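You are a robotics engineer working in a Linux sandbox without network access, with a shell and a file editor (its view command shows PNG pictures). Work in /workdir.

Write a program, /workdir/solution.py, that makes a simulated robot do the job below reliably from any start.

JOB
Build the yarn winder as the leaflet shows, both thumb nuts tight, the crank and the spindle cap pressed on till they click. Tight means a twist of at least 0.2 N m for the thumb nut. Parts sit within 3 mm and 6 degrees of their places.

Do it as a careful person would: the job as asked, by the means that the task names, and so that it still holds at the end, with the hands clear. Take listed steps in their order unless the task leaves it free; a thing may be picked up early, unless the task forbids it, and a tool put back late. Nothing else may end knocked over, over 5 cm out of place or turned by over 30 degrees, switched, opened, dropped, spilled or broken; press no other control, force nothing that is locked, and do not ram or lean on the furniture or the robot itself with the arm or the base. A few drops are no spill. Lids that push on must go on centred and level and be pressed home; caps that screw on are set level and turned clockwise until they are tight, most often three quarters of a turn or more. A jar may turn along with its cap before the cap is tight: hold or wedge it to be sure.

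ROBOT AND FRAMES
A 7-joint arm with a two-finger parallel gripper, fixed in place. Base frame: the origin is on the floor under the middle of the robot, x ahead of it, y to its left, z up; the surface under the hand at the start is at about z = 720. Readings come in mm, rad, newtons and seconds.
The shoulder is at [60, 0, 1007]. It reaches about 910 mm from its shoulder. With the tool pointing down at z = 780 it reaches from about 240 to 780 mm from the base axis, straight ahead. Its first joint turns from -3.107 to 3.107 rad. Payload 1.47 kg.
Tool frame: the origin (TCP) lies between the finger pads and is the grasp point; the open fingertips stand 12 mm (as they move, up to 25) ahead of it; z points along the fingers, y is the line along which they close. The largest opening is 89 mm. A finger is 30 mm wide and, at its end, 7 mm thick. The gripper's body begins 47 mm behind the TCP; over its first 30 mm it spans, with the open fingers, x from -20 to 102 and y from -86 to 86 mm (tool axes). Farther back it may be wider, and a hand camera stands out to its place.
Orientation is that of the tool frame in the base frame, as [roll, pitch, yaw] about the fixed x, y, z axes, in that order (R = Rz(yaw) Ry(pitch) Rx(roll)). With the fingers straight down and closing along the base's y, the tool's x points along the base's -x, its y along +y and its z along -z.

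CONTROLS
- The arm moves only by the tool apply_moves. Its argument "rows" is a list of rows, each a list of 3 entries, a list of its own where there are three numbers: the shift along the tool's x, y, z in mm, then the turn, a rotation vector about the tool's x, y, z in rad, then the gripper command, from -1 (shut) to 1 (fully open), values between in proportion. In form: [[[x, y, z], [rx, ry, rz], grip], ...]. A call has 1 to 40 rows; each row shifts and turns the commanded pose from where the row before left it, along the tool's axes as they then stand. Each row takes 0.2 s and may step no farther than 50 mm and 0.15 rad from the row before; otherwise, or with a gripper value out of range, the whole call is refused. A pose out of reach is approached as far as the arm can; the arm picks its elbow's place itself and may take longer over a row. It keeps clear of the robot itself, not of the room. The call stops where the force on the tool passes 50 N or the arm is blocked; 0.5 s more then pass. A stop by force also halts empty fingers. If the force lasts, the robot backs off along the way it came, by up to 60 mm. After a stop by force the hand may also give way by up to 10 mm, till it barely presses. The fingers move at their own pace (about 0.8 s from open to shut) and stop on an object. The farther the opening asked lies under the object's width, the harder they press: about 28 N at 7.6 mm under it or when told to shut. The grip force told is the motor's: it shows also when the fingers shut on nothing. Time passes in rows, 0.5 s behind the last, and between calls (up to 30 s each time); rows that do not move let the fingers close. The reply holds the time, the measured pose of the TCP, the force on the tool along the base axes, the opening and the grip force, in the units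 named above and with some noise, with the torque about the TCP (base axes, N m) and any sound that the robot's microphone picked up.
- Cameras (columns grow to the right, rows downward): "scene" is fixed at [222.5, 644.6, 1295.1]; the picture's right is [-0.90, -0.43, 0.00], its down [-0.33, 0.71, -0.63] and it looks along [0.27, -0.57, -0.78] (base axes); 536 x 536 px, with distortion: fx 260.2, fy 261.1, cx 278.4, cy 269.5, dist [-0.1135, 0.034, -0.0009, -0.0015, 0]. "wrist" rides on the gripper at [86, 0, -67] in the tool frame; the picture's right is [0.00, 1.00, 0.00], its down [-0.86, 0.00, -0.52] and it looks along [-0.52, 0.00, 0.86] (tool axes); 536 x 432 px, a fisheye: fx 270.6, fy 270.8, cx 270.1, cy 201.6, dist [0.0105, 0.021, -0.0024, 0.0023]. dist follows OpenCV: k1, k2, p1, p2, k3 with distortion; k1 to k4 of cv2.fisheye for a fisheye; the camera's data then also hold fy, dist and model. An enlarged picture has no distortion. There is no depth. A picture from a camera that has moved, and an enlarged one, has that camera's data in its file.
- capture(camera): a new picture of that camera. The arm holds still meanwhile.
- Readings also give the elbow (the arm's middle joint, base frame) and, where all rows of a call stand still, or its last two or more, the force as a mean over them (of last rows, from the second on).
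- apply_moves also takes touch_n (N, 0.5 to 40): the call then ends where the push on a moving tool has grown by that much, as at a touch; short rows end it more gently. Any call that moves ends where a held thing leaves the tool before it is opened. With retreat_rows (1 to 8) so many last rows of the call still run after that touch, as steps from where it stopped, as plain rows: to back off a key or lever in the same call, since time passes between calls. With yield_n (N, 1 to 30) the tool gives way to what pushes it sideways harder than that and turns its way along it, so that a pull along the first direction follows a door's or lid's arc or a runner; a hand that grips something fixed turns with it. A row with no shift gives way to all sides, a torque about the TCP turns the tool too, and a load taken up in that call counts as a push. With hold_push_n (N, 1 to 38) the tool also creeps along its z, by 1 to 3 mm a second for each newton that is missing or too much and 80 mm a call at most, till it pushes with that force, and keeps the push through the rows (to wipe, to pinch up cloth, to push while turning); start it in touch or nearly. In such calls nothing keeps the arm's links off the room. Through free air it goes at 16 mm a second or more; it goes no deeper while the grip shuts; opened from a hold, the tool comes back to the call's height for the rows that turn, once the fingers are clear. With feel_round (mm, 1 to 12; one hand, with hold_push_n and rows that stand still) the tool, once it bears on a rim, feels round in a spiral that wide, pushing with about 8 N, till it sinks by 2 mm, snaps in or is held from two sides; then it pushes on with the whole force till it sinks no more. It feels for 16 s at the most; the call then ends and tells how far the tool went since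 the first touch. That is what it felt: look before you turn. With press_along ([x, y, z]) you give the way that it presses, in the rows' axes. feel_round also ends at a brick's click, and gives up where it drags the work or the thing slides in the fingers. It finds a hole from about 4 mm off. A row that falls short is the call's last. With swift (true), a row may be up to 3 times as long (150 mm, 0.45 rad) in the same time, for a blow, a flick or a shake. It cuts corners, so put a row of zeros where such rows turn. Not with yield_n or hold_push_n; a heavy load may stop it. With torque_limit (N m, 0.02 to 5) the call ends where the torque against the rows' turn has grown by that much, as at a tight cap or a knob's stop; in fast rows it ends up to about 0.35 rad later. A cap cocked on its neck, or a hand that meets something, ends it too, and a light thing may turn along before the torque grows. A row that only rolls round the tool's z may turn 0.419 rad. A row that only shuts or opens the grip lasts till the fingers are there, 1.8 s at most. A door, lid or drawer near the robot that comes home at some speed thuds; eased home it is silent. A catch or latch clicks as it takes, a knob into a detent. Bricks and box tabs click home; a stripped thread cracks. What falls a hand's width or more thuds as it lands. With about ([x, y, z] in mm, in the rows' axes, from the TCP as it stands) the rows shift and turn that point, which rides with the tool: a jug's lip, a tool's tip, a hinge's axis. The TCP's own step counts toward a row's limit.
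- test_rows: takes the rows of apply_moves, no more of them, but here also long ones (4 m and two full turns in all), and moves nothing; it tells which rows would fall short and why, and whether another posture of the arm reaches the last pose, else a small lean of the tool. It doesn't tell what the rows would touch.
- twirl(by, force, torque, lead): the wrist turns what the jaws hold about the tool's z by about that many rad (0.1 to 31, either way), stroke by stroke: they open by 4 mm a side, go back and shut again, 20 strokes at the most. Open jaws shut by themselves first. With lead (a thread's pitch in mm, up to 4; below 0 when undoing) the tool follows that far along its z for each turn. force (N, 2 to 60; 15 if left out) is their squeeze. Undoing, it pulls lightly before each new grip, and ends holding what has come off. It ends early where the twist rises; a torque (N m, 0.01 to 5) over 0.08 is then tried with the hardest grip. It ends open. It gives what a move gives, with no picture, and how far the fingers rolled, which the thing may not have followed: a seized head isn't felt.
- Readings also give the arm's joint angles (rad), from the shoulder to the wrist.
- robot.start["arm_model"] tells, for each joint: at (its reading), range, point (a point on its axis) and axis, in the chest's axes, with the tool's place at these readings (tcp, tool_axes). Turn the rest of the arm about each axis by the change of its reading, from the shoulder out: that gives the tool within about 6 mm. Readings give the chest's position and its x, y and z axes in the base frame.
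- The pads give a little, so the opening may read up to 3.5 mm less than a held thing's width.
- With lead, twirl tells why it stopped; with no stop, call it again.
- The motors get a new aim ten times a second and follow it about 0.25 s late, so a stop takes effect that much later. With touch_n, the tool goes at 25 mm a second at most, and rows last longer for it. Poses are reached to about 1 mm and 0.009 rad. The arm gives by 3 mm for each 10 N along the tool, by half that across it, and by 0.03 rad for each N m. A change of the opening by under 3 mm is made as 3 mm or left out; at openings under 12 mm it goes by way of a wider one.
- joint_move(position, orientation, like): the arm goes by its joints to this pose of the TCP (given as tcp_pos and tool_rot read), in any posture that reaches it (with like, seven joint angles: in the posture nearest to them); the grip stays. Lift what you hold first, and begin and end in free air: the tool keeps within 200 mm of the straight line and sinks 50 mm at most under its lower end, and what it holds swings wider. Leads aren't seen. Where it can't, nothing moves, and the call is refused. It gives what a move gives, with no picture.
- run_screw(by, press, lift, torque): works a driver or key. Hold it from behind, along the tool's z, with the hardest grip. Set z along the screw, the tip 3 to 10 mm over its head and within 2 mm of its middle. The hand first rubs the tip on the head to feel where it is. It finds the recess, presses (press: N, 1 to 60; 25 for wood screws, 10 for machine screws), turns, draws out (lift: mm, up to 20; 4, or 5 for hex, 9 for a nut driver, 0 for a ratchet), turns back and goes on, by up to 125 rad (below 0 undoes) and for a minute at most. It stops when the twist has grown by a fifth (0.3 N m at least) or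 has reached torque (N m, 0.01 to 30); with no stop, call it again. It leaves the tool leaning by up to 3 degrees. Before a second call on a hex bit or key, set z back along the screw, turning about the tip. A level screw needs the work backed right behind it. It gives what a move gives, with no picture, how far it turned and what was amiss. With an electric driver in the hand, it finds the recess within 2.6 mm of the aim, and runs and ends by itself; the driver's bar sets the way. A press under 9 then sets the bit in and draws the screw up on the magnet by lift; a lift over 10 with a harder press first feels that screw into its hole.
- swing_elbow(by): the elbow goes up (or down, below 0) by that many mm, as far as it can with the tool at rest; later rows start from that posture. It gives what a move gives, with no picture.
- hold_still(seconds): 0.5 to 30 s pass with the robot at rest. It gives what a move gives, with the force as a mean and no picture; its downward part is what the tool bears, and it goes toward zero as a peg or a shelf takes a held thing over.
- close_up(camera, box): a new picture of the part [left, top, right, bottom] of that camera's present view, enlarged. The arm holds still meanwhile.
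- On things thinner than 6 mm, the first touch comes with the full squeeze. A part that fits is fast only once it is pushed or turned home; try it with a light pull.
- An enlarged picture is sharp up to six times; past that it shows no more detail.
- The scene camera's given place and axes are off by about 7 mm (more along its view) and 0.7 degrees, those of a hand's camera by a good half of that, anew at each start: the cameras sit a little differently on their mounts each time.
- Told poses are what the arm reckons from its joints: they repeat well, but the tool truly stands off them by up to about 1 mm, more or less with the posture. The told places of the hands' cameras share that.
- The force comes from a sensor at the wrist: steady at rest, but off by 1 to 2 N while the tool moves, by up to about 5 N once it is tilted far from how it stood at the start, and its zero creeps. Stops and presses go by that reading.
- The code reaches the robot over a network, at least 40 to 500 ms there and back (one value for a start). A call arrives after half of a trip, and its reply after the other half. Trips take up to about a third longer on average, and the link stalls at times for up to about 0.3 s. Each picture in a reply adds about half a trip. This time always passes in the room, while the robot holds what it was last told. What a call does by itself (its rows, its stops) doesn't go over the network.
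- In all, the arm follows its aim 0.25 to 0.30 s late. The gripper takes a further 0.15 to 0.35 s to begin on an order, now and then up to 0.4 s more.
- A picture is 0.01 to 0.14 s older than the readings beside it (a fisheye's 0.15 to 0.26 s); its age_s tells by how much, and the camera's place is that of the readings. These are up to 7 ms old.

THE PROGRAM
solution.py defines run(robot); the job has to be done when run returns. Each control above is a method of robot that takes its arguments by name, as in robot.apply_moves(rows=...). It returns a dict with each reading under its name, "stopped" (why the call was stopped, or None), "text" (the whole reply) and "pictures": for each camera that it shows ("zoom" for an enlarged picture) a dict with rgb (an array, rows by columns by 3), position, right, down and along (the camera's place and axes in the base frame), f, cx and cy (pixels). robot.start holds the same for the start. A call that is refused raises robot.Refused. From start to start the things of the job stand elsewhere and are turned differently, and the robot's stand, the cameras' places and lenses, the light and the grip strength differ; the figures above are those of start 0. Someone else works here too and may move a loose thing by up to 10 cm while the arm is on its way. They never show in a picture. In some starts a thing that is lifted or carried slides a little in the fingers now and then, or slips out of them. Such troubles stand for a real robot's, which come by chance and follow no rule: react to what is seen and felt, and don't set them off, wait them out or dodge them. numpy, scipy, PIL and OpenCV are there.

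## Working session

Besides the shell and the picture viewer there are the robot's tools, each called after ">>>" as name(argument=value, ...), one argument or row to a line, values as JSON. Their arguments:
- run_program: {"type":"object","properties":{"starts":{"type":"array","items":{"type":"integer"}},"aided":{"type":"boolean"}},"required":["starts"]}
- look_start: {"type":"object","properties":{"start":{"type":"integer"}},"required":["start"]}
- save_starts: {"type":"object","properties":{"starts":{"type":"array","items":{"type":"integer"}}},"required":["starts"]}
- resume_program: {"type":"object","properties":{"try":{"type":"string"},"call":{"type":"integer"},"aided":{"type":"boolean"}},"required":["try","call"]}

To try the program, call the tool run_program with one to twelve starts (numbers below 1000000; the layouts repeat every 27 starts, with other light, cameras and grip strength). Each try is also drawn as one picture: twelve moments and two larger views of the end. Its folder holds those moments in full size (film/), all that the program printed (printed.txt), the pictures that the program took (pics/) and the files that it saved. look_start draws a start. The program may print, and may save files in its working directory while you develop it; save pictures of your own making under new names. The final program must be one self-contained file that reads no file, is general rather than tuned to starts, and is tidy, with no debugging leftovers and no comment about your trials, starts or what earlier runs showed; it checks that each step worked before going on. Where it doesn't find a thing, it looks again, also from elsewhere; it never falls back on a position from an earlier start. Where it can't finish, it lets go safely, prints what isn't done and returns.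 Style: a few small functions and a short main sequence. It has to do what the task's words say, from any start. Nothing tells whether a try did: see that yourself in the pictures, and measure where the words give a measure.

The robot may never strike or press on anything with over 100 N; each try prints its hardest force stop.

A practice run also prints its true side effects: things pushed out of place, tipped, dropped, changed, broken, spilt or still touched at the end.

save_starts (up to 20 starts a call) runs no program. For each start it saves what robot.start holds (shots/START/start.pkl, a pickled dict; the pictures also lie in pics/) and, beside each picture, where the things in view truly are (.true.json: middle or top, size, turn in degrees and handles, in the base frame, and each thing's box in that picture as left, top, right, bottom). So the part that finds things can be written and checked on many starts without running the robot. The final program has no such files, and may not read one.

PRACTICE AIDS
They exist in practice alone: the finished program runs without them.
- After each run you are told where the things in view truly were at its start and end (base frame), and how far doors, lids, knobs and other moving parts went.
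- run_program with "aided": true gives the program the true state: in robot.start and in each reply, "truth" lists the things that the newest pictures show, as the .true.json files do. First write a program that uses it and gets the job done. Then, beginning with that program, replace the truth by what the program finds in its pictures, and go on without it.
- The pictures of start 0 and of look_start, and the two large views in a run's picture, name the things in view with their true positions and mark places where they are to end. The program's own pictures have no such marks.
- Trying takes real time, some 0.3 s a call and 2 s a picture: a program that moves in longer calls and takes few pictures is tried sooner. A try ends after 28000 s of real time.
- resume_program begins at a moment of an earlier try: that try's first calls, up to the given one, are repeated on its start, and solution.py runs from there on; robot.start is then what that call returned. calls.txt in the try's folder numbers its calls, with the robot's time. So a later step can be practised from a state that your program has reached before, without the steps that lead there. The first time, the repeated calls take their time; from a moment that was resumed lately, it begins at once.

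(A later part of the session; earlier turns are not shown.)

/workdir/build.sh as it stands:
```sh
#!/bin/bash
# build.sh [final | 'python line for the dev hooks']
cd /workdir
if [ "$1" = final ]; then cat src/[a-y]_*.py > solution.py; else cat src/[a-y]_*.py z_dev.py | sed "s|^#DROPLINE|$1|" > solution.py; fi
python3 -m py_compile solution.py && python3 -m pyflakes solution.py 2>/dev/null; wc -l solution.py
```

```bash
cd /workdir && cat src/h_bench.py
```

```text
# ---------------------------------------------------------------- finding things

UPRIGHT = np.eye(4)
CRANK_LYING = [shift(z=12) @ turn(x=4.2 * DEG) @ turn(y=side * 92 * DEG) for side in (-1, 1)]
LOW = ("base", "rest", RED, BLUE, BRIDGE)       # a fallen part may lie on these, so they are not masked in a search
GUIDE_STAND = (*GUIDE_BLOCK, *[Rod([(24, 8), (56, 8)], colour, x) for colour, x in (("purple", 30), ("orange", -30))])


def resting(part, rotation):
    """The part turned so, with its lowest point at zero."""
    return shift(z=-carry(rotation, skin(part.shape, 2))[:, 2].min()) @ rotation


def laid_out(part):
    """The attitudes in which the part may be laid out."""
    if part is CRANK:
        return [*CRANK_LYING, UPRIGHT]
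    return [shift(z=10)] if part is BRIDGE else [shift(z=8)] if part in GUIDES else [UPRIGHT]


def fallen(part):
    """The attitudes in which it may come to rest after a fall, the most upright first."""
    if part is CRANK:
        return [UPRIGHT, *CRANK_LYING]
    return [UPRIGHT] * (part not in GUIDES) + [resting(part, turn(y=tilt * DEG)) for tilt in part.tilts]


def all_turns(part, attitudes):
    """These attitudes, in all the turns about the vertical that differ in their colours."""
    count = 72 if part is BRIDGE else 36 if part is CRANK else 24
    return [way for attitude in attitudes
            for way in turned(attitude, count if part.turns == 1 or abs(attitude[2, 2]) < 0.99 else 1)]


def calibrate(arm, views, base, searches):
    """Fits the base's pose and the wrist camera's mount together; gives the pose and the fit's support."""
    for search in searches:
        base = shift(z=TABLE - base[2, 3]) @ base
        x, support = fit_edges(views, BASE, lambda x, view: (base @ nudge(x), view.told @ arm.mount @ nudge(x[6:])),
                               [8, 8, 0.4, 0, 0, 0.05, 4, 4, 6, 0.01, 0.01, 0.01], search)
        base, arm.mount = base @ nudge(x), arm.mount @ nudge(x[6:])
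    return base, support


def table_bearing(robot):
    """The way from the shoulder to the middle of the table within reach."""
    scan = Scan([View(robot.start["pictures"]["scene"])], Grid(SHOULDER, 700, 10))
    green = (scan.slice("table", 0) > 0.6) & (norm(scan.grid.places - SHOULDER[:2], axis=2) < 700)
    if green.sum() < 200:
        raise Trouble("the table is not in sight")
    return bearing(np.median(scan.grid.places[green], 0))


def find_base(arm):
    ahead = table_bearing(arm.robot)
    for swing in (0, -20, 20):
        way = ahead + swing * DEG
        view = arm.viewpoint((*SHOULDER[:2] + 520 * np.array([np.cos(way), np.sin(way)]), TABLE), 480, way, 28 * DEG)
        if swing == 0:
            spot = view[:3, 3] - 80 * np.array([np.cos(way), np.sin(way), 0])
            arm.line(frame(spot, (turn(z=way - bearing(arm.pose[:3, 3])) @ arm.pose)[:3, :3]))
            arm.take_posture(tool(spot, way))
        arm.line(view)
        wide = arm.look()
        for score, guess in islice(Scan([wide], Grid(view[:3, 3], 450, 4)).best(BASE, turned(UPRIGHT, 60)), 1):
            if score > 0.62:
                return fit_pose([wide], BASE, guess, [8, 8, 6, 0, 0, 0.06], 14)[0]
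    raise Trouble("the base is not in sight")


def overview(arm, base, enlarged=True):
    """Wide views of the table and enlarged ones of the base, from three sides and high above all things."""
    wide, near = [], []
    for x, y, distance, swing, lean in ((-20, -60, 430, 0, 28), (-90, -20, 410, 90, 18), (130, -40, 410, -90, 18)):
        target = carry(base, (x, y, 0))
        arm.line(arm.viewpoint(target, distance, bearing(target) + swing * DEG, lean * DEG))
        wide.append(arm.look())
        near += [arm.look(carry(base, (22, 0, 22)), 370)] if enlarged else []
    return wide, near


def likeliest(room, scan, shape, ways, left_out=(), prior=1.0):
    """Yields (score, pose) for free places of the table where the shape seems to be."""
    free = room.top & ~room.bulky & (grown(room.relief(room.others(*left_out)), 6, room.grid.cell) < 1)
    far = norm(scan.grid.places - room.base[:2, 3], axis=2)
    return scan.best(shape, ways, free[room.grid.cells(scan.grid.places)] * prior * np.clip(1.6 - far / 500, 0, 1))


def take_stock(room, views):
    """Finds the loose parts, the most distinct first, and then what else stands about."""
    scan = Scan(views, room.grid)
    room.measure(scan)
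    for _, pose in islice(likeliest(room, scan, GUIDE_STAND, turned(UPRIGHT, 60)), 1):
        room.note(GUIDES[0], pose @ GUIDE_SOCKETS[GUIDES[0]])
        room.note(GUIDES[1], pose @ GUIDE_SOCKETS[GUIDES[1]])
    for part in (RED, BLUE, PLATTER, CONE, SPINDLE, BRIDGE, CRANK, *NUTS, CAP):
        for _, pose in islice(likeliest(room, scan, part.shape, all_turns(part, laid_out(part))), 1):
            room.note(part, pose)
    room.size_up_clutter(views)


def survey(arm):
    base = find_base(arm)
    wide, near = overview(arm, base)
    base, support = calibrate(arm, near, base, (14, 14, 8, 3))
    if support < 0.45:
        raise Trouble("the base does not look as it should")
    for view in wide:
        view.pose = view.told @ arm.mount
    room = Room(base)
    take_stock(room, wide)
    for x, swing in ((-40, 140), (90, 60), (-30, -50), (80, -140)):
        target = carry(base, (x, 0, 22))
        if approach(arm, room, arm.viewpoint(target, 240, bearing(target) - swing * DEG, 0)):
            near.append(arm.look(target, 240))
    room.base = calibrate(arm, near, base, (3, 0))[0]
    room.things["base"] = BASE, room.base
    return room


def body(arm):
    """Points of the hand, and of the part that it holds, in the tool's frame."""
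    points = hand_points(int(max(arm.width, arm.opening)), 20)
    return np.vstack([points, carry(arm.held, skin(arm.part.shape, 4))]) if arm.part else points


def approach(arm, room, goal):
    """Travels over all things to the nearest free pose above the goal."""
    route = Space(room, room.others()).route(arm.aim, goal, body(arm))
    lifted = shift(z=route[0][2, 3] - arm.aim[2, 3]) @ arm.aim
    if lifted[2, 3] > arm.aim[2, 3] + 1:
        arm.line(lifted)
    arrived = arm.follow([pose for a, b in zip([arm.aim, *route], route) for pose in between(a, b, 1.05)])
    arm.raise_elbow()
    return arrived


def untangle(arm, room):
    """Brings the arm back to its usual posture, high over the base."""
    approach(arm, room, shift(z=60) @ arm.aim)
    arm.line(shift(z=max(TABLE + 380 - arm.aim[2, 3], 0)) @ arm.aim)
    way = bearing(room.base[:3, 3])
    arm.take_posture(tool((*SHOULDER[:2] + 400 * np.array([np.cos(way), np.sin(way)]), TABLE + 380), way))


def inspect(arm, room, target, unlike=()):
    """Takes the camera to where it looks down on the target, from another side than the given views."""
    if arm.tangled():
        untangle(arm, room)
    space, best = Space(room, room.others()), (np.inf, None)
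    for swing, lean in product(range(-90, 91, 30), (0, 14, 28, 40)):
        wish = arm.viewpoint(target, 270, bearing(target) + swing * DEG, lean * DEG)
        pose = space.freed(wish, body(arm))
        cost = (norm(pose[:3, 3] - wish[:3, 3]) + abs(lean - 20) + 15 * abs(twist(pose) - twist(arm.aim))
                + abs(swing) / 6 + 400 * max(0.35 - wrist_bend(pose), 0)
                + sum(max(170 - norm((pose @ arm.camera - view.pose)[:3, 3]), 0) for view in unlike))
        best = min(best, (cost, pose), key=lambda entry: entry[0])
    approach(arm, room, best[1])


@lru_cache(maxsize=None)
def extent(part):
    points = skin(part.shape, 4)
    return (points.min(0) + points.max(0)) / 2, norm(np.ptp(points, axis=0))


def middle(part, pose):
    return carry(pose, extent(part)[0])


def about(part, pose, step):
    """The pose shifted, and turned about the part's middle, along the base frame's axes."""
    centre = middle(part, pose)
    return shift(*centre) @ nudge(step) @ shift(*-centre) @ pose


def overlap(part, pose, things):
    """The share of the part's surface, away from its bore, that would lie deep within the things."""
    points = skin(part.shape, 3)
    points = carry(pose, points[np.hypot(points[:, 0], points[:, 1]) > 5.5])
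    return np.any([piece.holds(carry(inv(place), points), 1.5) for shape, place in things for piece in shape], 0).mean()


def in_colour(view, part, pose, things):
    """The share of the part's coloured face that the view shows, past the things, in its colour."""
    shown, eye = [], view.pose[:3, 3]
    for piece in [piece for piece in part.shape if piece.colour]:
        points = carry(pose, skin((piece,), max(2.5, extent(part)[1] / 25)))
        points = points[in_sight(points, eye, [(part.shape, pose)])]
        if len(points):
            pixels = view.project(points)
            like = sample(likeness(view, piece.colour), pixels[None])[0]
            shown += list(like * view.shows(pixels) * in_sight(points, eye, [*view.cover, *things]))
    return np.mean(shown) if shown else 0.0


def credit(views, part, pose, things, support):
    """The fit's support, cut down if most of the part would be hidden or if it would lie within a thing.

    Two views also have to show its colour, and its outline all round.
    """
    seen, whole = (sum(len(outline(view, part.shape, pose, view.pose, cover)[0]) for view in views)
                   for cover in (things, ()))
    shares = [seen / (0.45 * whole + 1)]
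    if part in SQUAT:
        shares.append(1.2 - 15 * overlap(part, pose, things))
    if len(views) > 1:
        colour = np.sqrt(np.prod([in_colour(view, part, pose, things) + 0.02 for view in views]))
        all_round = np.mean([least_support(view, part.shape, pose, things) for view in views])
        support, shares = (support + all_round) / 2, shares + [colour / 0.16, all_round / 0.42]
    return support * np.prod(np.clip(shares, 0.3, 1))


def fit_part(views, room, part, guess, search, sink=0.1, tilt=0.0):
    """Fits a resting part, which may lie higher or lower by about sink and lean by about tilt."""
    spin, others = 0 if part.round and abs(guess[2, 2]) > 0.99 else 0.1, room.others(part)
    x, support = fit_edges(views, part.shape, lambda x, view: (about(part, guess, x), view.pose),
                           [5, 5, sink, tilt, tilt, spin], search, others)
    pose = about(part, guess, x)
    return pose, credit(views, part, pose, others, support)


def best_fit(views, room, part, guesses, search, **freedom):
    best = max((fit_part(views, room, part, guess, search, **freedom) for guess in guesses), key=lambda fit: fit[1])
    return max(best, fit_part(views, room, part, best[0], search, **freedom), key=lambda fit: fit[1])


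def level_or_askew(views, room, part, guesses, search, sinks, tilt):
    """Fits the part as resting level, unless a tilted pose explains the views clearly better."""
    level = best_fit(views, room, part, guesses, search, sink=sinks[0])
    askew = best_fit(views, room, part, [level[0]] if level[1] > 0.5 else guesses, search, sink=sinks[1], tilt=tilt)
    return askew if askew[1] > level[1] + 0.08 else level


def close_look(arm, part, pose, margin=30):
    return arm.look(middle(part, pose), 0.85 * extent(part)[1] + margin)


def spins(part, pose):
    """The turns that a part's colours leave open."""
    if part is CRANK:
        return [about(part, pose, (0, 0, 0, 0, 0, angle * DEG)) for angle in (0, -4, 4)]
    count, period = (1, 0) if part.round else (2, 2) if part is BRIDGE else (3, 2 / part.turns)
    count *= 2 if part in GUIDES else 1
    return [pose @ turn(z=np.pi * period * k / count) for k in range(count)]


def as_left(arm, room, part):
    """The part's pose, if it is where the hand left it; on the base it is looked at from two sides."""
    last = room.things[part][1]
    views = [close_look(arm, part, last)]
    if room.covers(last):
        inspect(arm, room, middle(part, last), views)
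        views.append(close_look(arm, part, last))
    pose, support = level_or_askew(views, room, part, spins(part, last), 3, [3 * room.covers(last)] * 2, 0.05)
    return pose if support > 0.37 else None


def surroundings(arm, place, radius, masked=()):
    """A wide view's scan round a place, and weights that favour the cells near it."""
    scan = Scan([arm.look()], Grid(place, radius + 130), masked)
    far = norm(scan.grid.places - place[:2], axis=2)
    return scan, np.clip(1 - far / 600, 0, 1) * (far < radius)


def as_laid_out(arm, room, part):
    """The pose of an untouched part, at or near the place where it was last seen."""
    scan, prior = surroundings(arm, room.things[part][1][:3, 3], 150)
    holder = "rest" if part is BRIDGE else "block" if part in GUIDES else None
    ways = all_turns(part, laid_out(part))
    for _, guess in islice(likeliest(room, scan, part.shape, ways, (part, holder), prior), 2):
        pose, support = best_fit([close_look(arm, part, guess)], room, part, spins(part, guess), 7)
        if support > 0.35:
            return pose
    return None


def perches(room, scan, part, attitudes, prior):
    """Poses in which the part may lie in these attitudes, on the table or on the work, the likeliest first."""
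    cells, relief, found = room.grid.cells(scan.grid.places), room.relief(room.others(part, "rest")), []
    possible = room.top & (room.clutter < (1 if part in room.handled else 46))
    nearby = grown(relief, 12, room.grid.cell)
    for level in (0, 12, 22, 35, 46):
        spots = (possible & (relief < level + 3) & (nearby > level - 3))[cells] * prior
        if spots.sum() > 10:
            found += islice(scan.best(part.shape, [shift(z=level) @ way for way in attitudes], spots), 3)
    return [pose for _, pose in sorted(found, key=lambda entry: -entry[0])]


def variants(part, pose):
    """Other attitudes at the same place, which a fit from this pose would miss."""
    if part.round:
        ways = [way for tilt, count in ((0, 1), (30, 6), (60, 8), (90, 10), (120, 8), (150, 6), (180, 1))
                for way in turned(turn(y=tilt * DEG), count)]
        return [shift(*middle(part, pose) - middle(part, way)) @ way for way in ways]
    leaning = [about(part, pose, (0, 0, 3, *angle * way[:3, 0])) for angle in (0.2, 0.5) for way in turned(UPRIGHT, 6)]
    return spins(part, pose) + leaning + [pose @ shift(z=10) @ turn(x=np.pi)] * (part in (RED, BLUE))


def explain(views, room, part, guess):
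    """Tries all the ways in which the part may lie near the guess; gives the best pose and its support."""
    centre, guesses = middle(part, guess), [guess]
    scan = Scan(views, Grid(centre, 200))
    prior = norm(scan.grid.places - centre[:2], axis=2) < 30 + extent(part)[1] / 2
    for attitude in fallen(part) + laid_out(part)[:part is BRIDGE or part in GUIDES]:
        ways = all_turns(part, [attitude])
        for sector in np.array_split(ways, min(4, len(ways))):
            guesses += perches(room, scan, part, list(sector), prior)[:1]
    best = level_or_askew(views, room, part, [spun for way in guesses for spun in spins(part, way)], 10, (0.1, 8), 0.25)
    for _ in range(3):
        if best[1] < 0.02 or best[1] > 0.62 and part is not CAP:
            break
        again = best_fit(views, room, part, variants(part, best[0]), 8, sink=8, tilt=0.25)
        if again[1] < 1.06 * best[1]:
            break
        best = again
    return best


def identify(arm, room, part, guess):
    """Looks at a place from two sides to tell whether, and how, the part lies there.

    If it seems to lie off the middle of the views, it is looked at anew.
    """
    for _ in range(2):
        views, centre = [], middle(part, guess)
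        for _ in range(2):
            inspect(arm, room, centre, views)
            views.append(close_look(arm, part, guess, 80))
        guess, support = explain(views, room, part, guess)
        if not 0.08 < support < 0.62 or norm(middle(part, guess) - centre) < 25:
            break
    return guess, support


def open_wide(arm, room):
    """Lifts the empty hand to where it has room, and opens it so that the fingers hide little."""
    arm.line(Space(room, room.others()).freed(arm.aim, hand_points(int(OPEN), 20)))
    arm.set_fingers(OPEN)


def best_identified(arm, room, part, guesses, least, count):
    """Identifies so many of the guesses' places in turn, till the part is beyond doubt."""
    tried = [pose[:2, 3] for nut, (_, pose) in room.things.items() if {nut, part} == {*NUTS}]
    fresh = (guess for guess in guesses if all(norm(middle(part, guess)[:2] - place) > 20 for place in tried))
    best = None, least
    for guess in islice(fresh, count):
        pose, support = identify(arm, room, part, guess)
        tried.append(middle(part, guess)[:2])
        room.vacant += tried[-1:] * (support < 0.08)
        best = max(best, (pose, support), key=lambda fit: fit[1])
        if support > 0.5:
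            break
    return best[0]


def as_fallen(arm, room, part):
    """The part's pose, however it lies near the place where it left the hand; it may have fallen home."""
    open_wide(arm, room)
    last, seat = room.things[part][1][:3, 3], room.base @ part.seat
    scan, prior = surroundings(arm, last, 180, room.others(part, *LOW))
    guesses = perches(room, scan, part, all_turns(part, fallen(part) + laid_out(part)), prior)
    return best_identified(arm, room, part, [seat] * int(norm(last[:2] - seat[:2, 3]) < 12) + guesses, 0.5, 2)


def anywhere(arm, room, part):
    """Searches the whole table for a part that has fallen or was not seen."""
    last = room.things.pop(part, (None, room.base))[1]
    last = last if part in room.handled else room.base
    untangle(arm, room)
    arm.set_fingers(OPEN)
    scan = Scan(overview(arm, room.base, False)[0], Grid(room.base[:3, 3], 480, 3), room.others(*LOW))
    prior = np.clip(1 - norm(scan.grid.places - last[:2, 3], axis=2) / 1200, 0, 1)
    for place in room.vacant:
        prior[norm(scan.grid.places - place, axis=2) < 20] = 0
    guesses = perches(room, scan, part, all_turns(part, fallen(part) + laid_out(part)), prior)
    return best_identified(arm, room, part, [*guesses, room.base @ part.seat], 0.36, 5)


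def locate(arm, room, part):
    """Looks for the part where it is expected, and then farther afield."""
    searches = [anywhere]
    if part in room.things:
        inspect(arm, room, middle(part, room.things[part][1]))
        if part in room.dropped:
            searches = [as_fallen, anywhere]
        else:
            searches = [as_left, as_fallen, anywhere] if part in room.handled else [as_laid_out, anywhere]
    for search in searches:
        pose = search(arm, room, part)
        if pose is not None:
            room.dropped.discard(part)
            room.vacant.clear()
            return room.note(part, pose)
    raise Trouble("it is nowhere to be seen")
```

```bash
cd /workdir && cat src/i_job.py z_dev.py
```

```text
# ---------------------------------------------------------------- handling parts

# Offsets (x + iy) at which a part is tried on its seat.
SPOTS = np.r_[0, 0, 0.9 * np.exp(60j * DEG * np.array([0, 3, 1, 4, 2, 5])), 1.7 * np.exp(150j * DEG * np.arange(12))]


def seats(room, part):
    """The poses in which the part may go home; a gear's teeth have to meet its neighbour's gaps.

    A guide that has fallen over may first be stood in its hole in any turn.
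    """
    seat = room.base @ part.seat
    mate = {BLUE: RED, SPINDLE: BLUE}.get(part)
    if mate:
        mate_turn = yaw(inv(room.base) @ room.things[mate][1])
        seat = seat @ turn(z=np.pi + (np.pi - mate_turn * mate.turns) / part.turns)
    poses = [(0, seat @ turn(z=2 * np.pi * k / part.turns)) for k in range(part.turns)]
    if part in GUIDES and room.things[part][1][2, 2] < 0.9:
        poses += [(5, seat @ way) for way in turned(UPRIGHT, 24)]
    return poses


def spare_places(room, part, attitude):
    """Poses on free stretches of the table, well within reach, as (cost, pose)."""
    taken = ~room.top | (np.maximum(room.relief(room.others(part)), room.clutter) > 1)
    free, reach = distance_to(taken, room.grid.cell), norm(room.grid.places - SHOULDER[:2], axis=2)
    merit = np.minimum(free, 80) - abs(reach - 500) / 8 - norm(room.grid.places - room.base[:2, 3], axis=2) / 20
    merit[free < 45] -= 100
    places, best = [], merit.max()
    for _ in range(5):
        cell = np.unravel_index(merit.argmax(), merit.shape)
        spot = room.grid.places[cell]
        ways = [shift(*spot - middle(part, way)[:2], TABLE) @ way for way in turned(attitude, 24)]
        places += [((best - merit[cell]) / 20, way) for way in ways
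                   if extent(part)[1] < 100 or free[room.grid.cells(carry(way, skin(part.shape, 4)))].min() > 6]
        merit[norm(room.grid.places - spot, axis=2) < 60] = -np.inf
    return places


def attitudes(part):
    """The ways in which the part can be set down, the most upright first."""
    tipping = [resting(part, turn(y=tilt * DEG)) for tilt in part.tipping]
    return sorted(fallen(part) + tipping, key=lambda way: -way[2, 2])


def fit_for_next(room, part, places):
    """Those places from which the hand can take the part on: to its seat, or at least nearer to upright."""
    space, there = Space(room, room.others(part)), places[0][1]
    if there[2, 2] > 0.99 or part in GUIDES:
        options = [(cost + easiest(seats(room, part), grasp, width, space)[0], width, grasp)
                   for cost, width, grasp in grasps(room, part, part.grips, (there, room.base @ part.seat))]
    else:
        spot = shift(*there[:2, 3], TABLE + 12 * (part in SQUAT))
        better = [spot @ way for way in attitudes(part) if way[2, 2] > there[2, 2] + 0.3]
        options = next(filter(None, (list(grasps(room, part, part.grips + part.spare_grips, (there, goal)))
                                     for goal in better)), [])
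    options = sorted(options, key=lambda option: option[0])[:12]
    rated = [(cost + min([more + easiest([(0, pose)], grasp, width, space)[0] for more, width, grasp in options],
                         default=np.inf), pose) for cost, pose in places]
    return [place for place in rated if place[0] < np.inf]


def choose(arm, room, part, grips, goals, skew=0.0):
    """The best plan that the arm can follow, or None."""
    for plan in plans(room, part, grips, goals, skew) if goals else ():
        over = [shift(z=60) @ plan.pick, plan.pick, shift(z=80) @ plan.pick,
                shift(z=part.entry + 30) @ plan.place, plan.place]
        if arm.can_follow([pose for a, b in zip([arm.aim, *over], over) for pose in between(a, b, 4)]):
            return plan
    return None


def hover(arm, room, pose):
    """Takes the tool straight over the pose."""
    approach(arm, room, pose)
    arm.line(frame((*pose[:2, 3], arm.aim[2, 3]), pose[:3, :3]))


def reach_down(arm, room, pose):
    hover(arm, room, pose)
    if not arm.line(pose, 1 / 9, touch_n=6) and arm.pose[2, 3] > pose[2, 3] + 2:
        room.bumps.append(pose)
        raise Trouble("the hand met something")


def still_there(arm, room, part, pose, within):
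    again, support = fit_part([close_look(arm, part, pose)], room, part, pose, 3)
    if support < 0.25 or norm(middle(part, again) - middle(part, pose)) > within:
        raise Trouble("it has moved")
    return again


def take(arm, room, part, plan):
    """Grasps the part, looking at it again on the way down and before closing."""
    planned = room.things[part][1]
    arm.set_fingers(plan.opening)
    approach(arm, room, plan.pick @ shift(z=-75))
    pose = still_there(arm, room, part, planned, 5)
    reach_down(arm, room, pose @ inv(planned) @ plan.pick)
    pose = still_there(arm, room, part, pose, 2)
    room.handled.add(part)
    arm.set_fingers(0)
    if not max(plan.width - 5, plan.width / 2) < arm.width < plan.width + 3:
        arm.set_fingers(plan.opening)
        raise Trouble("the grasp missed")
    del room.things[part]
    room.fast.discard(part)
    held = inv(arm.pose) @ plan.swing @ pose
    arm.part, arm.part_width, arm.clicked = part, arm.width, False
    arm.held = shift(y=(inv(plan.pick) @ plan.swing @ planned)[1, 3] - held[1, 3]) @ held


def measure_held(arm, room):
    """Fits the part as it sits between the pads, where it may have slid down or swung.

    Its size in the picture says little about its distance, so a shift along the ray is fitted but not kept.
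    """
    part, pads, down = arm.part, shift(z=15), unit(-arm.pose[2, :3] * (1, 0, 1))
    view = close_look(arm, part, shift(z=-4) @ arm.pose @ arm.held, 38)
    ray = unit(middle(part, arm.pose @ arm.held) - view.pose[:3, 3])

    def fit(held, search):
        moved = lambda x: shift(*x[:3] @ [down, Y, np.cross(Y, down)]) @ pads @ turn(*x[3:6]) @ inv(pads) @ held
        sigma = [2, 0.3, 0.5, 0.004, 0.03, 0.003 if part.round else 0.01, 1.5]
        poses = lambda x, view: (shift(*x[6] * ray) @ arm.pose @ moved(x), view.pose)
        x, support = fit_edges([view], part.shape, poses, sigma, search, room.others())
        return moved(x), support

    fits = [(*fit(shift(*slide * down) @ arm.held, 4), slide) for slide in (0, 4, 8, 12)]
    held, support = fit(max(fits, key=lambda entry: entry[1] - entry[2] / 200)[0], 3)
    if support > 0.3:
        arm.held = held


def sighted(arm, room, part, seat):
    """The seat as the camera sees it from here, by the thing that takes the part."""
    host = {CRANK: RED, PLATTER: SPINDLE, CONE: SPINDLE, CAP: SPINDLE}.get(part, "base")
    shape, pose = room.things[host]
    if host != "base":
        pose = frame((room.base @ host.seat)[:3, 3], turn(z=yaw(pose))[:3, :3])
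    view = arm.look(carry(seat, (0, 0, part.entry if part is not BRIDGE else 0)), 130)
    others = [*room.others(host), (part.shape, arm.pose @ arm.held)]
    x, support = fit_edges([view], shape, lambda x, view: (shift(*x) @ pose, view.pose), [0.7, 0.7, 0.3], 0, others)
    return shift(*x[:2]) @ seat if support > 0.3 else seat


def let_go(arm, room):
    part, arm.part = arm.part, None
    room.things[part] = part.shape, arm.pose @ arm.held
    arm.set_fingers(arm.width + 15)
    approach(arm, room, arm.aim)


def gap_over(arm, seat):
    return (arm.pose @ arm.held)[2, 3] - seat[2, 3]


def lower(arm, seat, force):
    """Lowers the held part till it bears, at most a little past its seat; it creeps at first."""
    way = gap_over(arm, seat) + 3
    depths = np.r_[np.arange(1, min(way, 7)), np.arange(7, way, 2.5), way]
    arm.follow([shift(z=-depth) @ arm.aim for depth in depths], touch_n=force)


def set_down(arm, room, place):
    part = arm.part
    approach(arm, room, place @ inv(arm.held))
    measure_held(arm, room)
    hover(arm, room, place @ inv(arm.held))
    lower(arm, place, 4)
    let_go(arm, room)
    room.things[part] = part.shape, place
    if part in SQUAT:
        room.dropped.add(part)


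def slides(room, part):
    """Level shifts that take the part into the open without sweeping over other things, as (cost, shift)."""
    points = carry(room.things[part][1], skin(part.shape, 4))
    heights = np.maximum(room.relief(room.others(part)), room.clutter) + 1000 * ~room.top
    room_round, found = distance_to(heights > 1, room.grid.cell), []
    for angle, length in product(range(0, 360, 15), (25, 40, 60, 85, 120)):
        way = carry(turn(z=angle * DEG), length * X)
        track = np.vstack([points + way * share for share in spread(4, length, 4) / length])
        blocked = np.mean(heights[room.grid.cells(track)] > track[:, 2] - TABLE + 2) * length
        far = norm((points.mean(0) + way - SHOULDER)[:2])
        cramped = np.maximum(40 - room_round[room.grid.cells(points + way)], 0)
        found.append((30 * blocked + cramped.max() / 8 + cramped.mean() / 2 + max(far - 640, 0) / 8 + length / 50, way))
    return sorted(found, key=lambda entry: entry[0])[:24]


def slide_plan(room, part):
    """Where the shut fingers may bear on the part's top, and where they then take it."""
    points = carry(room.things[part][1], skin(part.shape, 2))
    top = points[points[:, 2] > points[:, 2].max() - 1.5]
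    top, space, best = np.r_[top[:, :2].mean(0), top[:, 2].max()], Space(room, room.others(part)), (45, None, None)
    starts = [tool(top, bearing(top) + swing * DEG, lean * DEG) @ shift(13 * np.sign(lean), 0, -fingertip(0))
              for swing, lean in product(range(-150, 151, 15), (0, -15, 15, 30, 45))]
    for (cost, way), start in product(slides(room, part), sorted(starts, key=awkwardness)):
        cost += awkwardness(start)
        if cost < best[0]:
            cost += max(space.risk(limb_at(shift(*way * share) @ start, 0, 0)) for share in spread(0, 1, 0.2))
            best = min(best, (cost, start, shift(*way) @ start), key=lambda entry: entry[0])
    return best[1:]


def slide_out(arm, room, part):
    """Slides a part that can't be grasped where it lies, with the shut fingers pressing lightly on it."""
    start, end = slide_plan(room, part)
    if start is None:
        raise Trouble("there is no way to grasp it")
    arm.set_fingers(0)
    reach_down(arm, room, shift(z=8) @ start)
    arm.line(shift(z=-6) @ start, 1 / 16, touch_n=2)
    arm.push(4, between(arm.aim, end @ inv(start) @ arm.aim, 1 / 20))
    room.things[part] = part.shape, end @ inv(start) @ room.things[part][1]
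    room.handled.add(part)
    room.dropped.add(part)
    approach(arm, room, arm.aim)


def move_aside(arm, room, part):
    """Sets the part down in a free place: upright, or else as near to upright as can be.

    A squat part that is turned over may be let go a little over the table, as the fingers jut out under it.
    """
    here = room.things[part][1]
    for attitude in attitudes(part):
        places = spare_places(room, part, attitude)
        if places and (attitude[2, 2] < 0.1 or part.turns == 1):
            places = fit_for_next(room, part, places)
        lifts = (0, 4, 8, 12, 16) if part in SQUAT and attitude[2, 2] > here[2, 2] + 0.3 else (0,)
        skews = (0, 25, -25, 45, -45) if part in RODS and max(attitude[2, 2], here[2, 2]) < 0.3 else (0,)
        for lift, skew in product(lifts, skews):
            goals = [(cost, shift(z=lift) @ pose) for cost, pose in places]
            if plan := choose(arm, room, part, part.grips + part.spare_grips, goals, skew * DEG):
                take(arm, room, part, plan)
                return set_down(arm, room, plan.result(here))
    return slide_out(arm, room, part)


def rock(arm, seat, angle):
    """Turns the held gear to and fro under a light push, so that its teeth find the gaps."""
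    angles = np.r_[np.linspace(0, angle, 6), np.linspace(angle, -angle, 12)]
    arm.push(3, [seat @ turn(z=swing) @ inv(seat) @ arm.aim for swing in angles])


def slide_on(arm, room, seat):
    """Takes the held part down to its seat, or a nut to the start of its thread.

    Where it stands up on something, it is lifted a little and tried at spots round about.
    """
    part, level, lowest, tries = arm.part, arm.part.entry, arm.part.entry, 0
    enough = 7.5 if part in NUTS else 4 if part in (CRANK, CAP) else 2
    while tries < len(SPOTS):
        arm.settle(shift(SPOTS[tries].real, SPOTS[tries].imag, level + 3) @ seat @ inv(arm.held))
        lower(arm, seat, 7)
        if gap_over(arm, seat) > enough:
            if part in (BLUE, SPINDLE) and 5 < gap_over(arm, seat) < 12:
                rock(arm, seat, np.pi / part.turns)
            elif tries % 7 == 2:
                arm.push(10, feel_round=3)
            elif tries % 7 == 1:
                measure_held(arm, room)
        tries += 1
        if norm((inv(seat) @ arm.pose @ arm.held)[:2, 3]) < 6:
            if gap_over(arm, seat) < enough:
                return
            level, tries = gap_over(arm, seat), 1 if gap_over(arm, seat) < lowest - 3 else tries
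            lowest = min(lowest, level)
    raise Trouble("it does not go on")


def put_on(arm, room, part, plan):
    seat = plan.result(room.things[part][1])
    take(arm, room, part, plan)
    approach(arm, room, shift(z=part.entry + 12) @ seat @ inv(arm.held))
    measure_held(arm, room)
    reach_down(arm, room, shift(z=part.entry + 12) @ seat @ inv(arm.held))
    seat = sighted(arm, room, part, seat)
    slide_on(arm, room, seat)
    if part in (CRANK, CAP) and not arm.clicked:
        arm.push(19)
    if part in (CRANK, CAP) and arm.clicked:
        room.fast.add(part)
    height = max(gap_over(arm, seat), 0) if part in NUTS else 0
    let_go(arm, room)
    room.things[part] = part.shape, shift(z=height) @ seat


# ---------------------------------------------------------------- fastening

def nut_grasp(seat, heading, lean):
    """The fingers round a nut, with their lowest corners 4 mm over the bridge."""
    return tool(carry(seat, (0, 0, 10)), heading, lean) @ shift(z=6 - 16 * np.tan(abs(lean)) - fingertip(26))


def nut_stroke(room, part, seat):
    """A long clockwise sweep of the hand round the nut that meets nothing, as poses."""
    space, sweeps = Space(room, room.others(part, BRIDGE)), []
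    for lean in (0, -10, 10, -15, 15):
        poses = [nut_grasp(seat, bearing(seat[:3, 3]) + swing, lean * DEG) for swing in np.arange(2.8, -2.8, -0.1)]
        risks = [space.risk(limb_at(pose, 36, 26)) if awkwardness(pose) < np.inf else np.inf for pose in poses]
        for first, count in product(range(len(poses)), range(6, 25)):
            if first + count <= len(poses):
                cost = 40 / count + max(risks[first:first + count]) + abs(lean) / 10 + abs(first + count / 2 - 28) / 100
                sweeps.append((cost, poses[first:first + count]))
    cost, sweep = min(sweeps, key=lambda entry: entry[0])
    if cost == np.inf:
        raise Trouble("there is no room to turn it")
    return sweep


def wind_back(arm, sweep):
    """Opens the fingers round the nut, goes back to the start of the sweep and shuts them.

    Gives the twist that the wrist read while they were open.
    """
    nearest = np.argmin([abs(wrap(heading_of(pose) - heading_of(arm.aim))) for pose in sweep])
    arm.set_fingers(36)
    arm.aim_here()
    arm.follow(sweep[nearest::-1])
    zero = arm.reply["wrist_torque"][2]
    arm.set_fingers(0)
    if not 22 < arm.width < 29:
        raise Trouble("it is not on its post")
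    return zero


def peak_twist(arm, sweep):
    """Turns the nut in small steps till it takes 0.3 N m; gives the highest twist read."""
    zero, peak = wind_back(arm, sweep), 0.0
    for count, pose in enumerate(pose for a, b in zip(sweep, sweep[1:9]) for pose in between(a, b, 0.4)):
        arm.follow([pose])
        peak = max(peak, arm.reply["wrist_torque"][2] - zero)
        if peak >= 0.3 or count > 8 and peak < 0.08:
            break
    return peak


def screw_down(arm, room, part):
    """Spins the nut down in long strokes and, once it resists, tightens it against the wrist's reading."""
    seat = frame((*room.things[part][1][:2, 3], TABLE + part.seat[2, 3]))
    sweep = nut_stroke(room, part, seat)
    sinking, peaks = [shift(z=-0.8 * k / len(sweep)) @ pose for k, pose in enumerate(sweep)], [0.0]
    arm.set_fingers(36)
    reach_down(arm, room, sweep[len(sweep) // 2])
    for _ in range(1000 // len(sweep)):
        if peaks[-1] < 0.18:
            wind_back(arm, sweep)
            if arm.follow(sinking, torque_limit=0.17):
                continue
        peaks.append(peak_twist(arm, sweep))
        if max(peaks) > 0.28 or sum(peak > 0.225 for peak in peaks) > 2:
            arm.set_fingers(36)
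            room.things[part] = part.shape, seat
            return room.fast.add(part)
    raise Trouble("it does not come tight")


def press_home(arm, room, part):
    """Presses on the part's top with the shut fingers till it clicks."""
    top = carry(room.things[part][1], (0, 0, 14 if part is CRANK else 18))
    arm.set_fingers(0)
    pose = tool(top + (fingertip(0) + 5) * Z, yaw(room.base) + np.pi / 2)
    reach_down(arm, room, pose)
    arm.line(shift(z=-12) @ pose, 1 / 16, touch_n=4)
    for force in (20, 28, 36):
        if not arm.clicked:
            arm.push(force)
    if not arm.clicked:
        raise Trouble("it does not click")
    room.fast.add(part)


# ---------------------------------------------------------------- the job

def height_on_seat(room, part):
    """How far the part stands over its seat, if it is in line with it and rightly turned."""
    miss = inv(room.base @ part.seat) @ room.things[part][1]
    askew = abs(wrap(yaw(miss), 2 * np.pi / part.turns)) if part.turns < 3 else 0
    return miss[2, 3] if norm(miss[:2, 3]) < 2.7 and miss[2, 2] > 0.99 and askew < 5 * DEG else np.inf


def make_safe(arm, room):
    """Puts down whatever the hand holds, and lifts the hand clear."""
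    part = arm.part
    try:
        arm.check_hold()
        if part:
            attitude = resting(part, frame(axes=(arm.pose @ arm.held)[:3, :3]))
            places = spare_places(room, part, shift(z=4) @ attitude)
            pose = easiest(places, inv(arm.held), round(arm.part_width), Space(room, room.others()))[1]
            set_down(arm, room, shift(z=-4) @ (places[0][1] if pose is None else pose @ arm.held))
    except Slipped:
        arm.part = None
        room.things[part] = part.shape, shift(*(arm.pose @ arm.held)[:2, 3], TABLE)
        room.dropped.add(part)
    arm.set_fingers(max(arm.opening, arm.width + 8))
    approach(arm, room, shift(z=30) @ arm.aim)


def fit_on(arm, room, part):
    """Looks where the part is and takes it a stage on, till it is seen to be home and is fast.

    Gives the troubles that it met.
    """
    troubles = []
    for _ in range(20):
        try:
            locate(arm, room, part)
            height = height_on_seat(room, part)
            if part in NUTS and height < 8.5 and not (part in room.fast and height < 3):
                screw_down(arm, room, part)
            elif part in (CRANK, CAP) and height < 6 and part not in room.fast:
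                press_home(arm, room, part)
            elif -6 < height < 3:
                return troubles
            elif plan := choose(arm, room, part, part.grips, seats(room, part)):
                put_on(arm, room, part, plan)
            else:
                move_aside(arm, room, part)
        except (Trouble, arm.robot.Refused) as trouble:
            print(f"{part.name}: {trouble}")
            troubles.append(str(trouble))
            make_safe(arm, room)
            if troubles.count(str(trouble)) > 3:
                break
    raise Trouble(f"the {part.name} could not be fitted")


def run(robot):
    arm, room, left = Arm(robot), None, list(STEPS)
    try:
        room = survey(arm)
        while left:
            troubles, done = fit_on(arm, room, left[0]), STEPS[:STEPS.index(left.pop(0))]
            if troubles:
                left += [part for part in EXPOSED if part in done and part not in left]
    except (Trouble, robot.Refused) as trouble:
        print(f"Stopped: {trouble}. Not done: {', '.join(part.name for part in left)}.")
    with suppress(robot.Refused):
        if room:
            make_safe(arm, room)
            approach(arm, room, shift(z=80) @ arm.aim)
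    if not left:
        print("The yarn winder is built.")


# ==== development hooks (not part of the final program)
import pickle as _pk, sys as _sys
np.set_printoptions(precision=2, suppress=True, linewidth=200)
_log = open("log.txt", "w") if __name__ != "solution_check" else None
_n = [0]
def L(*a): print(*a, file=_log, flush=True)
def _d(P): return "(%.1f %.1f %.1f h%.1f l%.1f)" % (*P[:3, 3], heading_of(P) / DEG, np.arcsin(np.clip(P[2, 0], -1, 1)) / DEG)
_KNOWN = {'stopped','text','clock','tcp_pos','tool_rot','ft_force','wrist_torque','grip_width','gripper_force','joint angles','elbow','chest position','chest axes','truth','pictures','scene','wrist','arm_model'}
class _Robot:
    def __init__(s, r): s._r = r; s.start = r.start; s.Refused = r.Refused; s.k = 0
    def __getattr__(s, name):
        def call(**kw):
            rep = getattr(s._r, name)(**kw); s.k += 1
            who = [f.f_code.co_name for f in (_sys._getframe(i) for i in range(1, 6))]
            who = [w for w in who if w not in ("follow", "line", "set_fingers", "push", "call", "<lambda>", "w", "rest")][:2]
            if name == "test_rows": L("  #%d test" % s.k, rep["text"][:200])
            elif "tcp_pos" in rep and (name != "hold_still" or kw["seconds"] > .5):
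                P = frame(rep["tcp_pos"], Rotation.from_euler("xyz", rep["tool_rot"]).as_matrix())
                L("  #%d" % s.k, "<".join(who), name[:5], len(kw.get("rows", "")), {k: v for k, v in kw.items() if k not in ("rows", "position", "orientation", "like")} or "", "t%.0f" % rep["clock"], _d(P), "F", rep["ft_force"], "T", rep["wrist_torque"], "w", rep["grip_width"], rep["stopped"] or "",
                  {k: v for k, v in rep.items() if k not in _KNOWN and not k.startswith(("joints", "hardest", "mean force"))} or "", ("q", np.round(rep["joint angles"], 1).tolist(), round(rep["elbow"][2])) if "approach" in who else "")

            return rep
        return call
_fit = fit_edges
_fits = []
def fit_edges(views, shape, poses, sigma, search, others=()):
    x, sup = _fit(views, shape, poses, sigma, search, others)
    if _sys._getframe(2).f_code.co_name in ("<genexpr>", "<listcomp>") or _sys._getframe(1).f_code.co_name == "fit" and search == 4: return x, sup
    _n[0] += 1; name = next((p.name for p in STEPS if p.shape is shape), "base"); who = _sys._getframe(2).f_code.co_name
    L("  fit%d" % _n[0], who, name, np.array(x) * np.where(np.array(sigma) < .2, 1e3, 1) * (np.array(sigma) > 0), "sup %.2f" % sup, "" if who == "calibrate" else poses(x, views[-1])[0][:3, 3])
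    v = views[-1]; pose, cam = poses(x, v); im = v.rgb[:, :, ::-1].copy()
    for u in outline(v, shape, pose, cam, others)[1]: cv2.circle(im, (int(u[0] * 16), int(u[1] * 16)), 14, (0, 255, 0), -1, cv2.LINE_AA, 4)
    cv2.putText(im, "%d %s %s %.2f" % (_n[0], who, name, sup), (4, 24), 0, .8, (255, 255, 255), 2)
    cv2.imwrite("fit%03d.jpg" % _n[0], im)
    return x, sup
def _wrapf(name, show):
    f = globals()[name]
    def w(*a, **k):
        r = f(*a, **k); show(r, *a); return r
    globals()[name] = w
def _cv(v): return dict(rgb=v.rgb, told=v.told, pose=v.pose, focal=v.focal, centre=v.centre, dist=v.dist, fisheye=v.fisheye, tool=v.cover[0][1] if v.cover else None, width=float(v.cover[0][0][-3].low[1] * 2) if v.cover else None)
_views = []
_look = Arm.look
def _look2(self, *a):
    v = _look(self, *a); c = _cv(v); c["call"] = self.robot.k; c["who"] = _sys._getframe(1).f_code.co_name; del c["rgb"]; _views.append(c); return v
Arm.look = _look2
_wrapf("choose", lambda r, arm, room, part, *a: L("PLAN", part.name, r and ("%.1f" % r.cost, r.width, _d(r.pick), _d(r.place))))
_wrapf("take_stock", lambda r, room, *a: L("STOCK", {getattr(k, "name", k): np.round(v[1][:2, 3]).tolist() for k, v in room.things.items()}))
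_wrapf("calibrate", lambda r, arm, *a: L("CAL", step_of(r[0]) * [1, 1, 1, 1, 1, 1 / DEG], step_of(arm.mount) * [1, 1, 1, 1e3, 1e3, 1e3]))
_wrapf("peak_twist", lambda r, *a: L("PEAK %.2f" % r))
_wrapf("nut_stroke", lambda r, *a: L("SWEEP", len(r), _d(r[0]), _d(r[-1])))
_wrapf("height_on_seat", lambda r, room, part: L("AT", part.name, "%.1f" % r, (inv(room.base) @ room.things[part][1])[:3, 3], "tilt %.0f" % (np.arccos(np.clip(room.things[part][1][2, 2], -1, 1)) / DEG)))
_wrapf("lower", lambda r, arm, seat, f: L("GAP", arm.part.name, (inv(seat) @ arm.pose @ arm.held)[:3, 3]))
_wrapf("identify", lambda r, arm, room, part, g: L("IDENT", part.name, g[:3, 3], r[0][:3, 3], "tilt %.0f" % (np.arccos(np.clip(r[0][2, 2], -1, 1)) / DEG), "%.2f" % r[1]))
_wrapf("slide_plan", lambda r, room, part: L("SLIDE", part.name, r[0] is not None and (_d(r[0]), _d(r[1]))))
_mh = measure_held
def measure_held(arm, room):
    h = arm.held; _mh(arm, room); L("HELD", arm.part.name, step_of(shift(z=-15) @ arm.held @ inv(h) @ shift(z=15)) * [1, 1, 1, 1e3, 1e3, 1e3])
DROPS = {}
_rng = None
_follow = Arm.follow
def _follow2(self, poses, **o):
    global _rng
    if _rng is None: _rng = np.random.default_rng(int(abs(self.robot.start["pictures"]["scene"]["rgb"].astype(int).sum())) + SEED)
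    if self.part and DROPS.get(self.part.name.split()[-1] if "gear" not in self.part.name[-4:] else self.part.name.split()[0], 0) > 0 and len(poses) > 4 and _sys._getframe(1).f_code.co_name == "approach":
        key = self.part.name.split()[-1] if "gear" not in self.part.name[-4:] else self.part.name.split()[0]; DROPS[key] -= 1
        k = int(_rng.integers(1, len(poses) - 1)); rows = self.rows(poses[:k + 2])
        for r in rows[max(k - 2, 0):]: r[2] = float(min(1, 2 * (self.width + 8) / OPEN - 1))
        self.note(self.robot.apply_moves(rows=rows)); self.aim = poses[:k + 2][-1]; L("DROP", self.part.name)
        return _follow(self, [self.aim])
    return _follow(self, poses, **o)
Arm.follow = _follow2
SEED = 0
_fit_on = fit_on
def fit_on(arm, room, part):
    try: return _fit_on(arm, room, part)
    except Trouble as t:
        L("FAILED", part.name)
        if not DROPS or part in STEPS[:4]: raise
        print("FAILED", part.name)
#DROPLINE
_run = run
def run(robot):
    try: _run(_Robot(robot))
    finally: _pk.dump(_views, open("views.pkl", "wb"))
```

```bash
cd /workdir && cp -r src tmp/src_v9 && ./build.sh
```

```text
1967 solution.py
```

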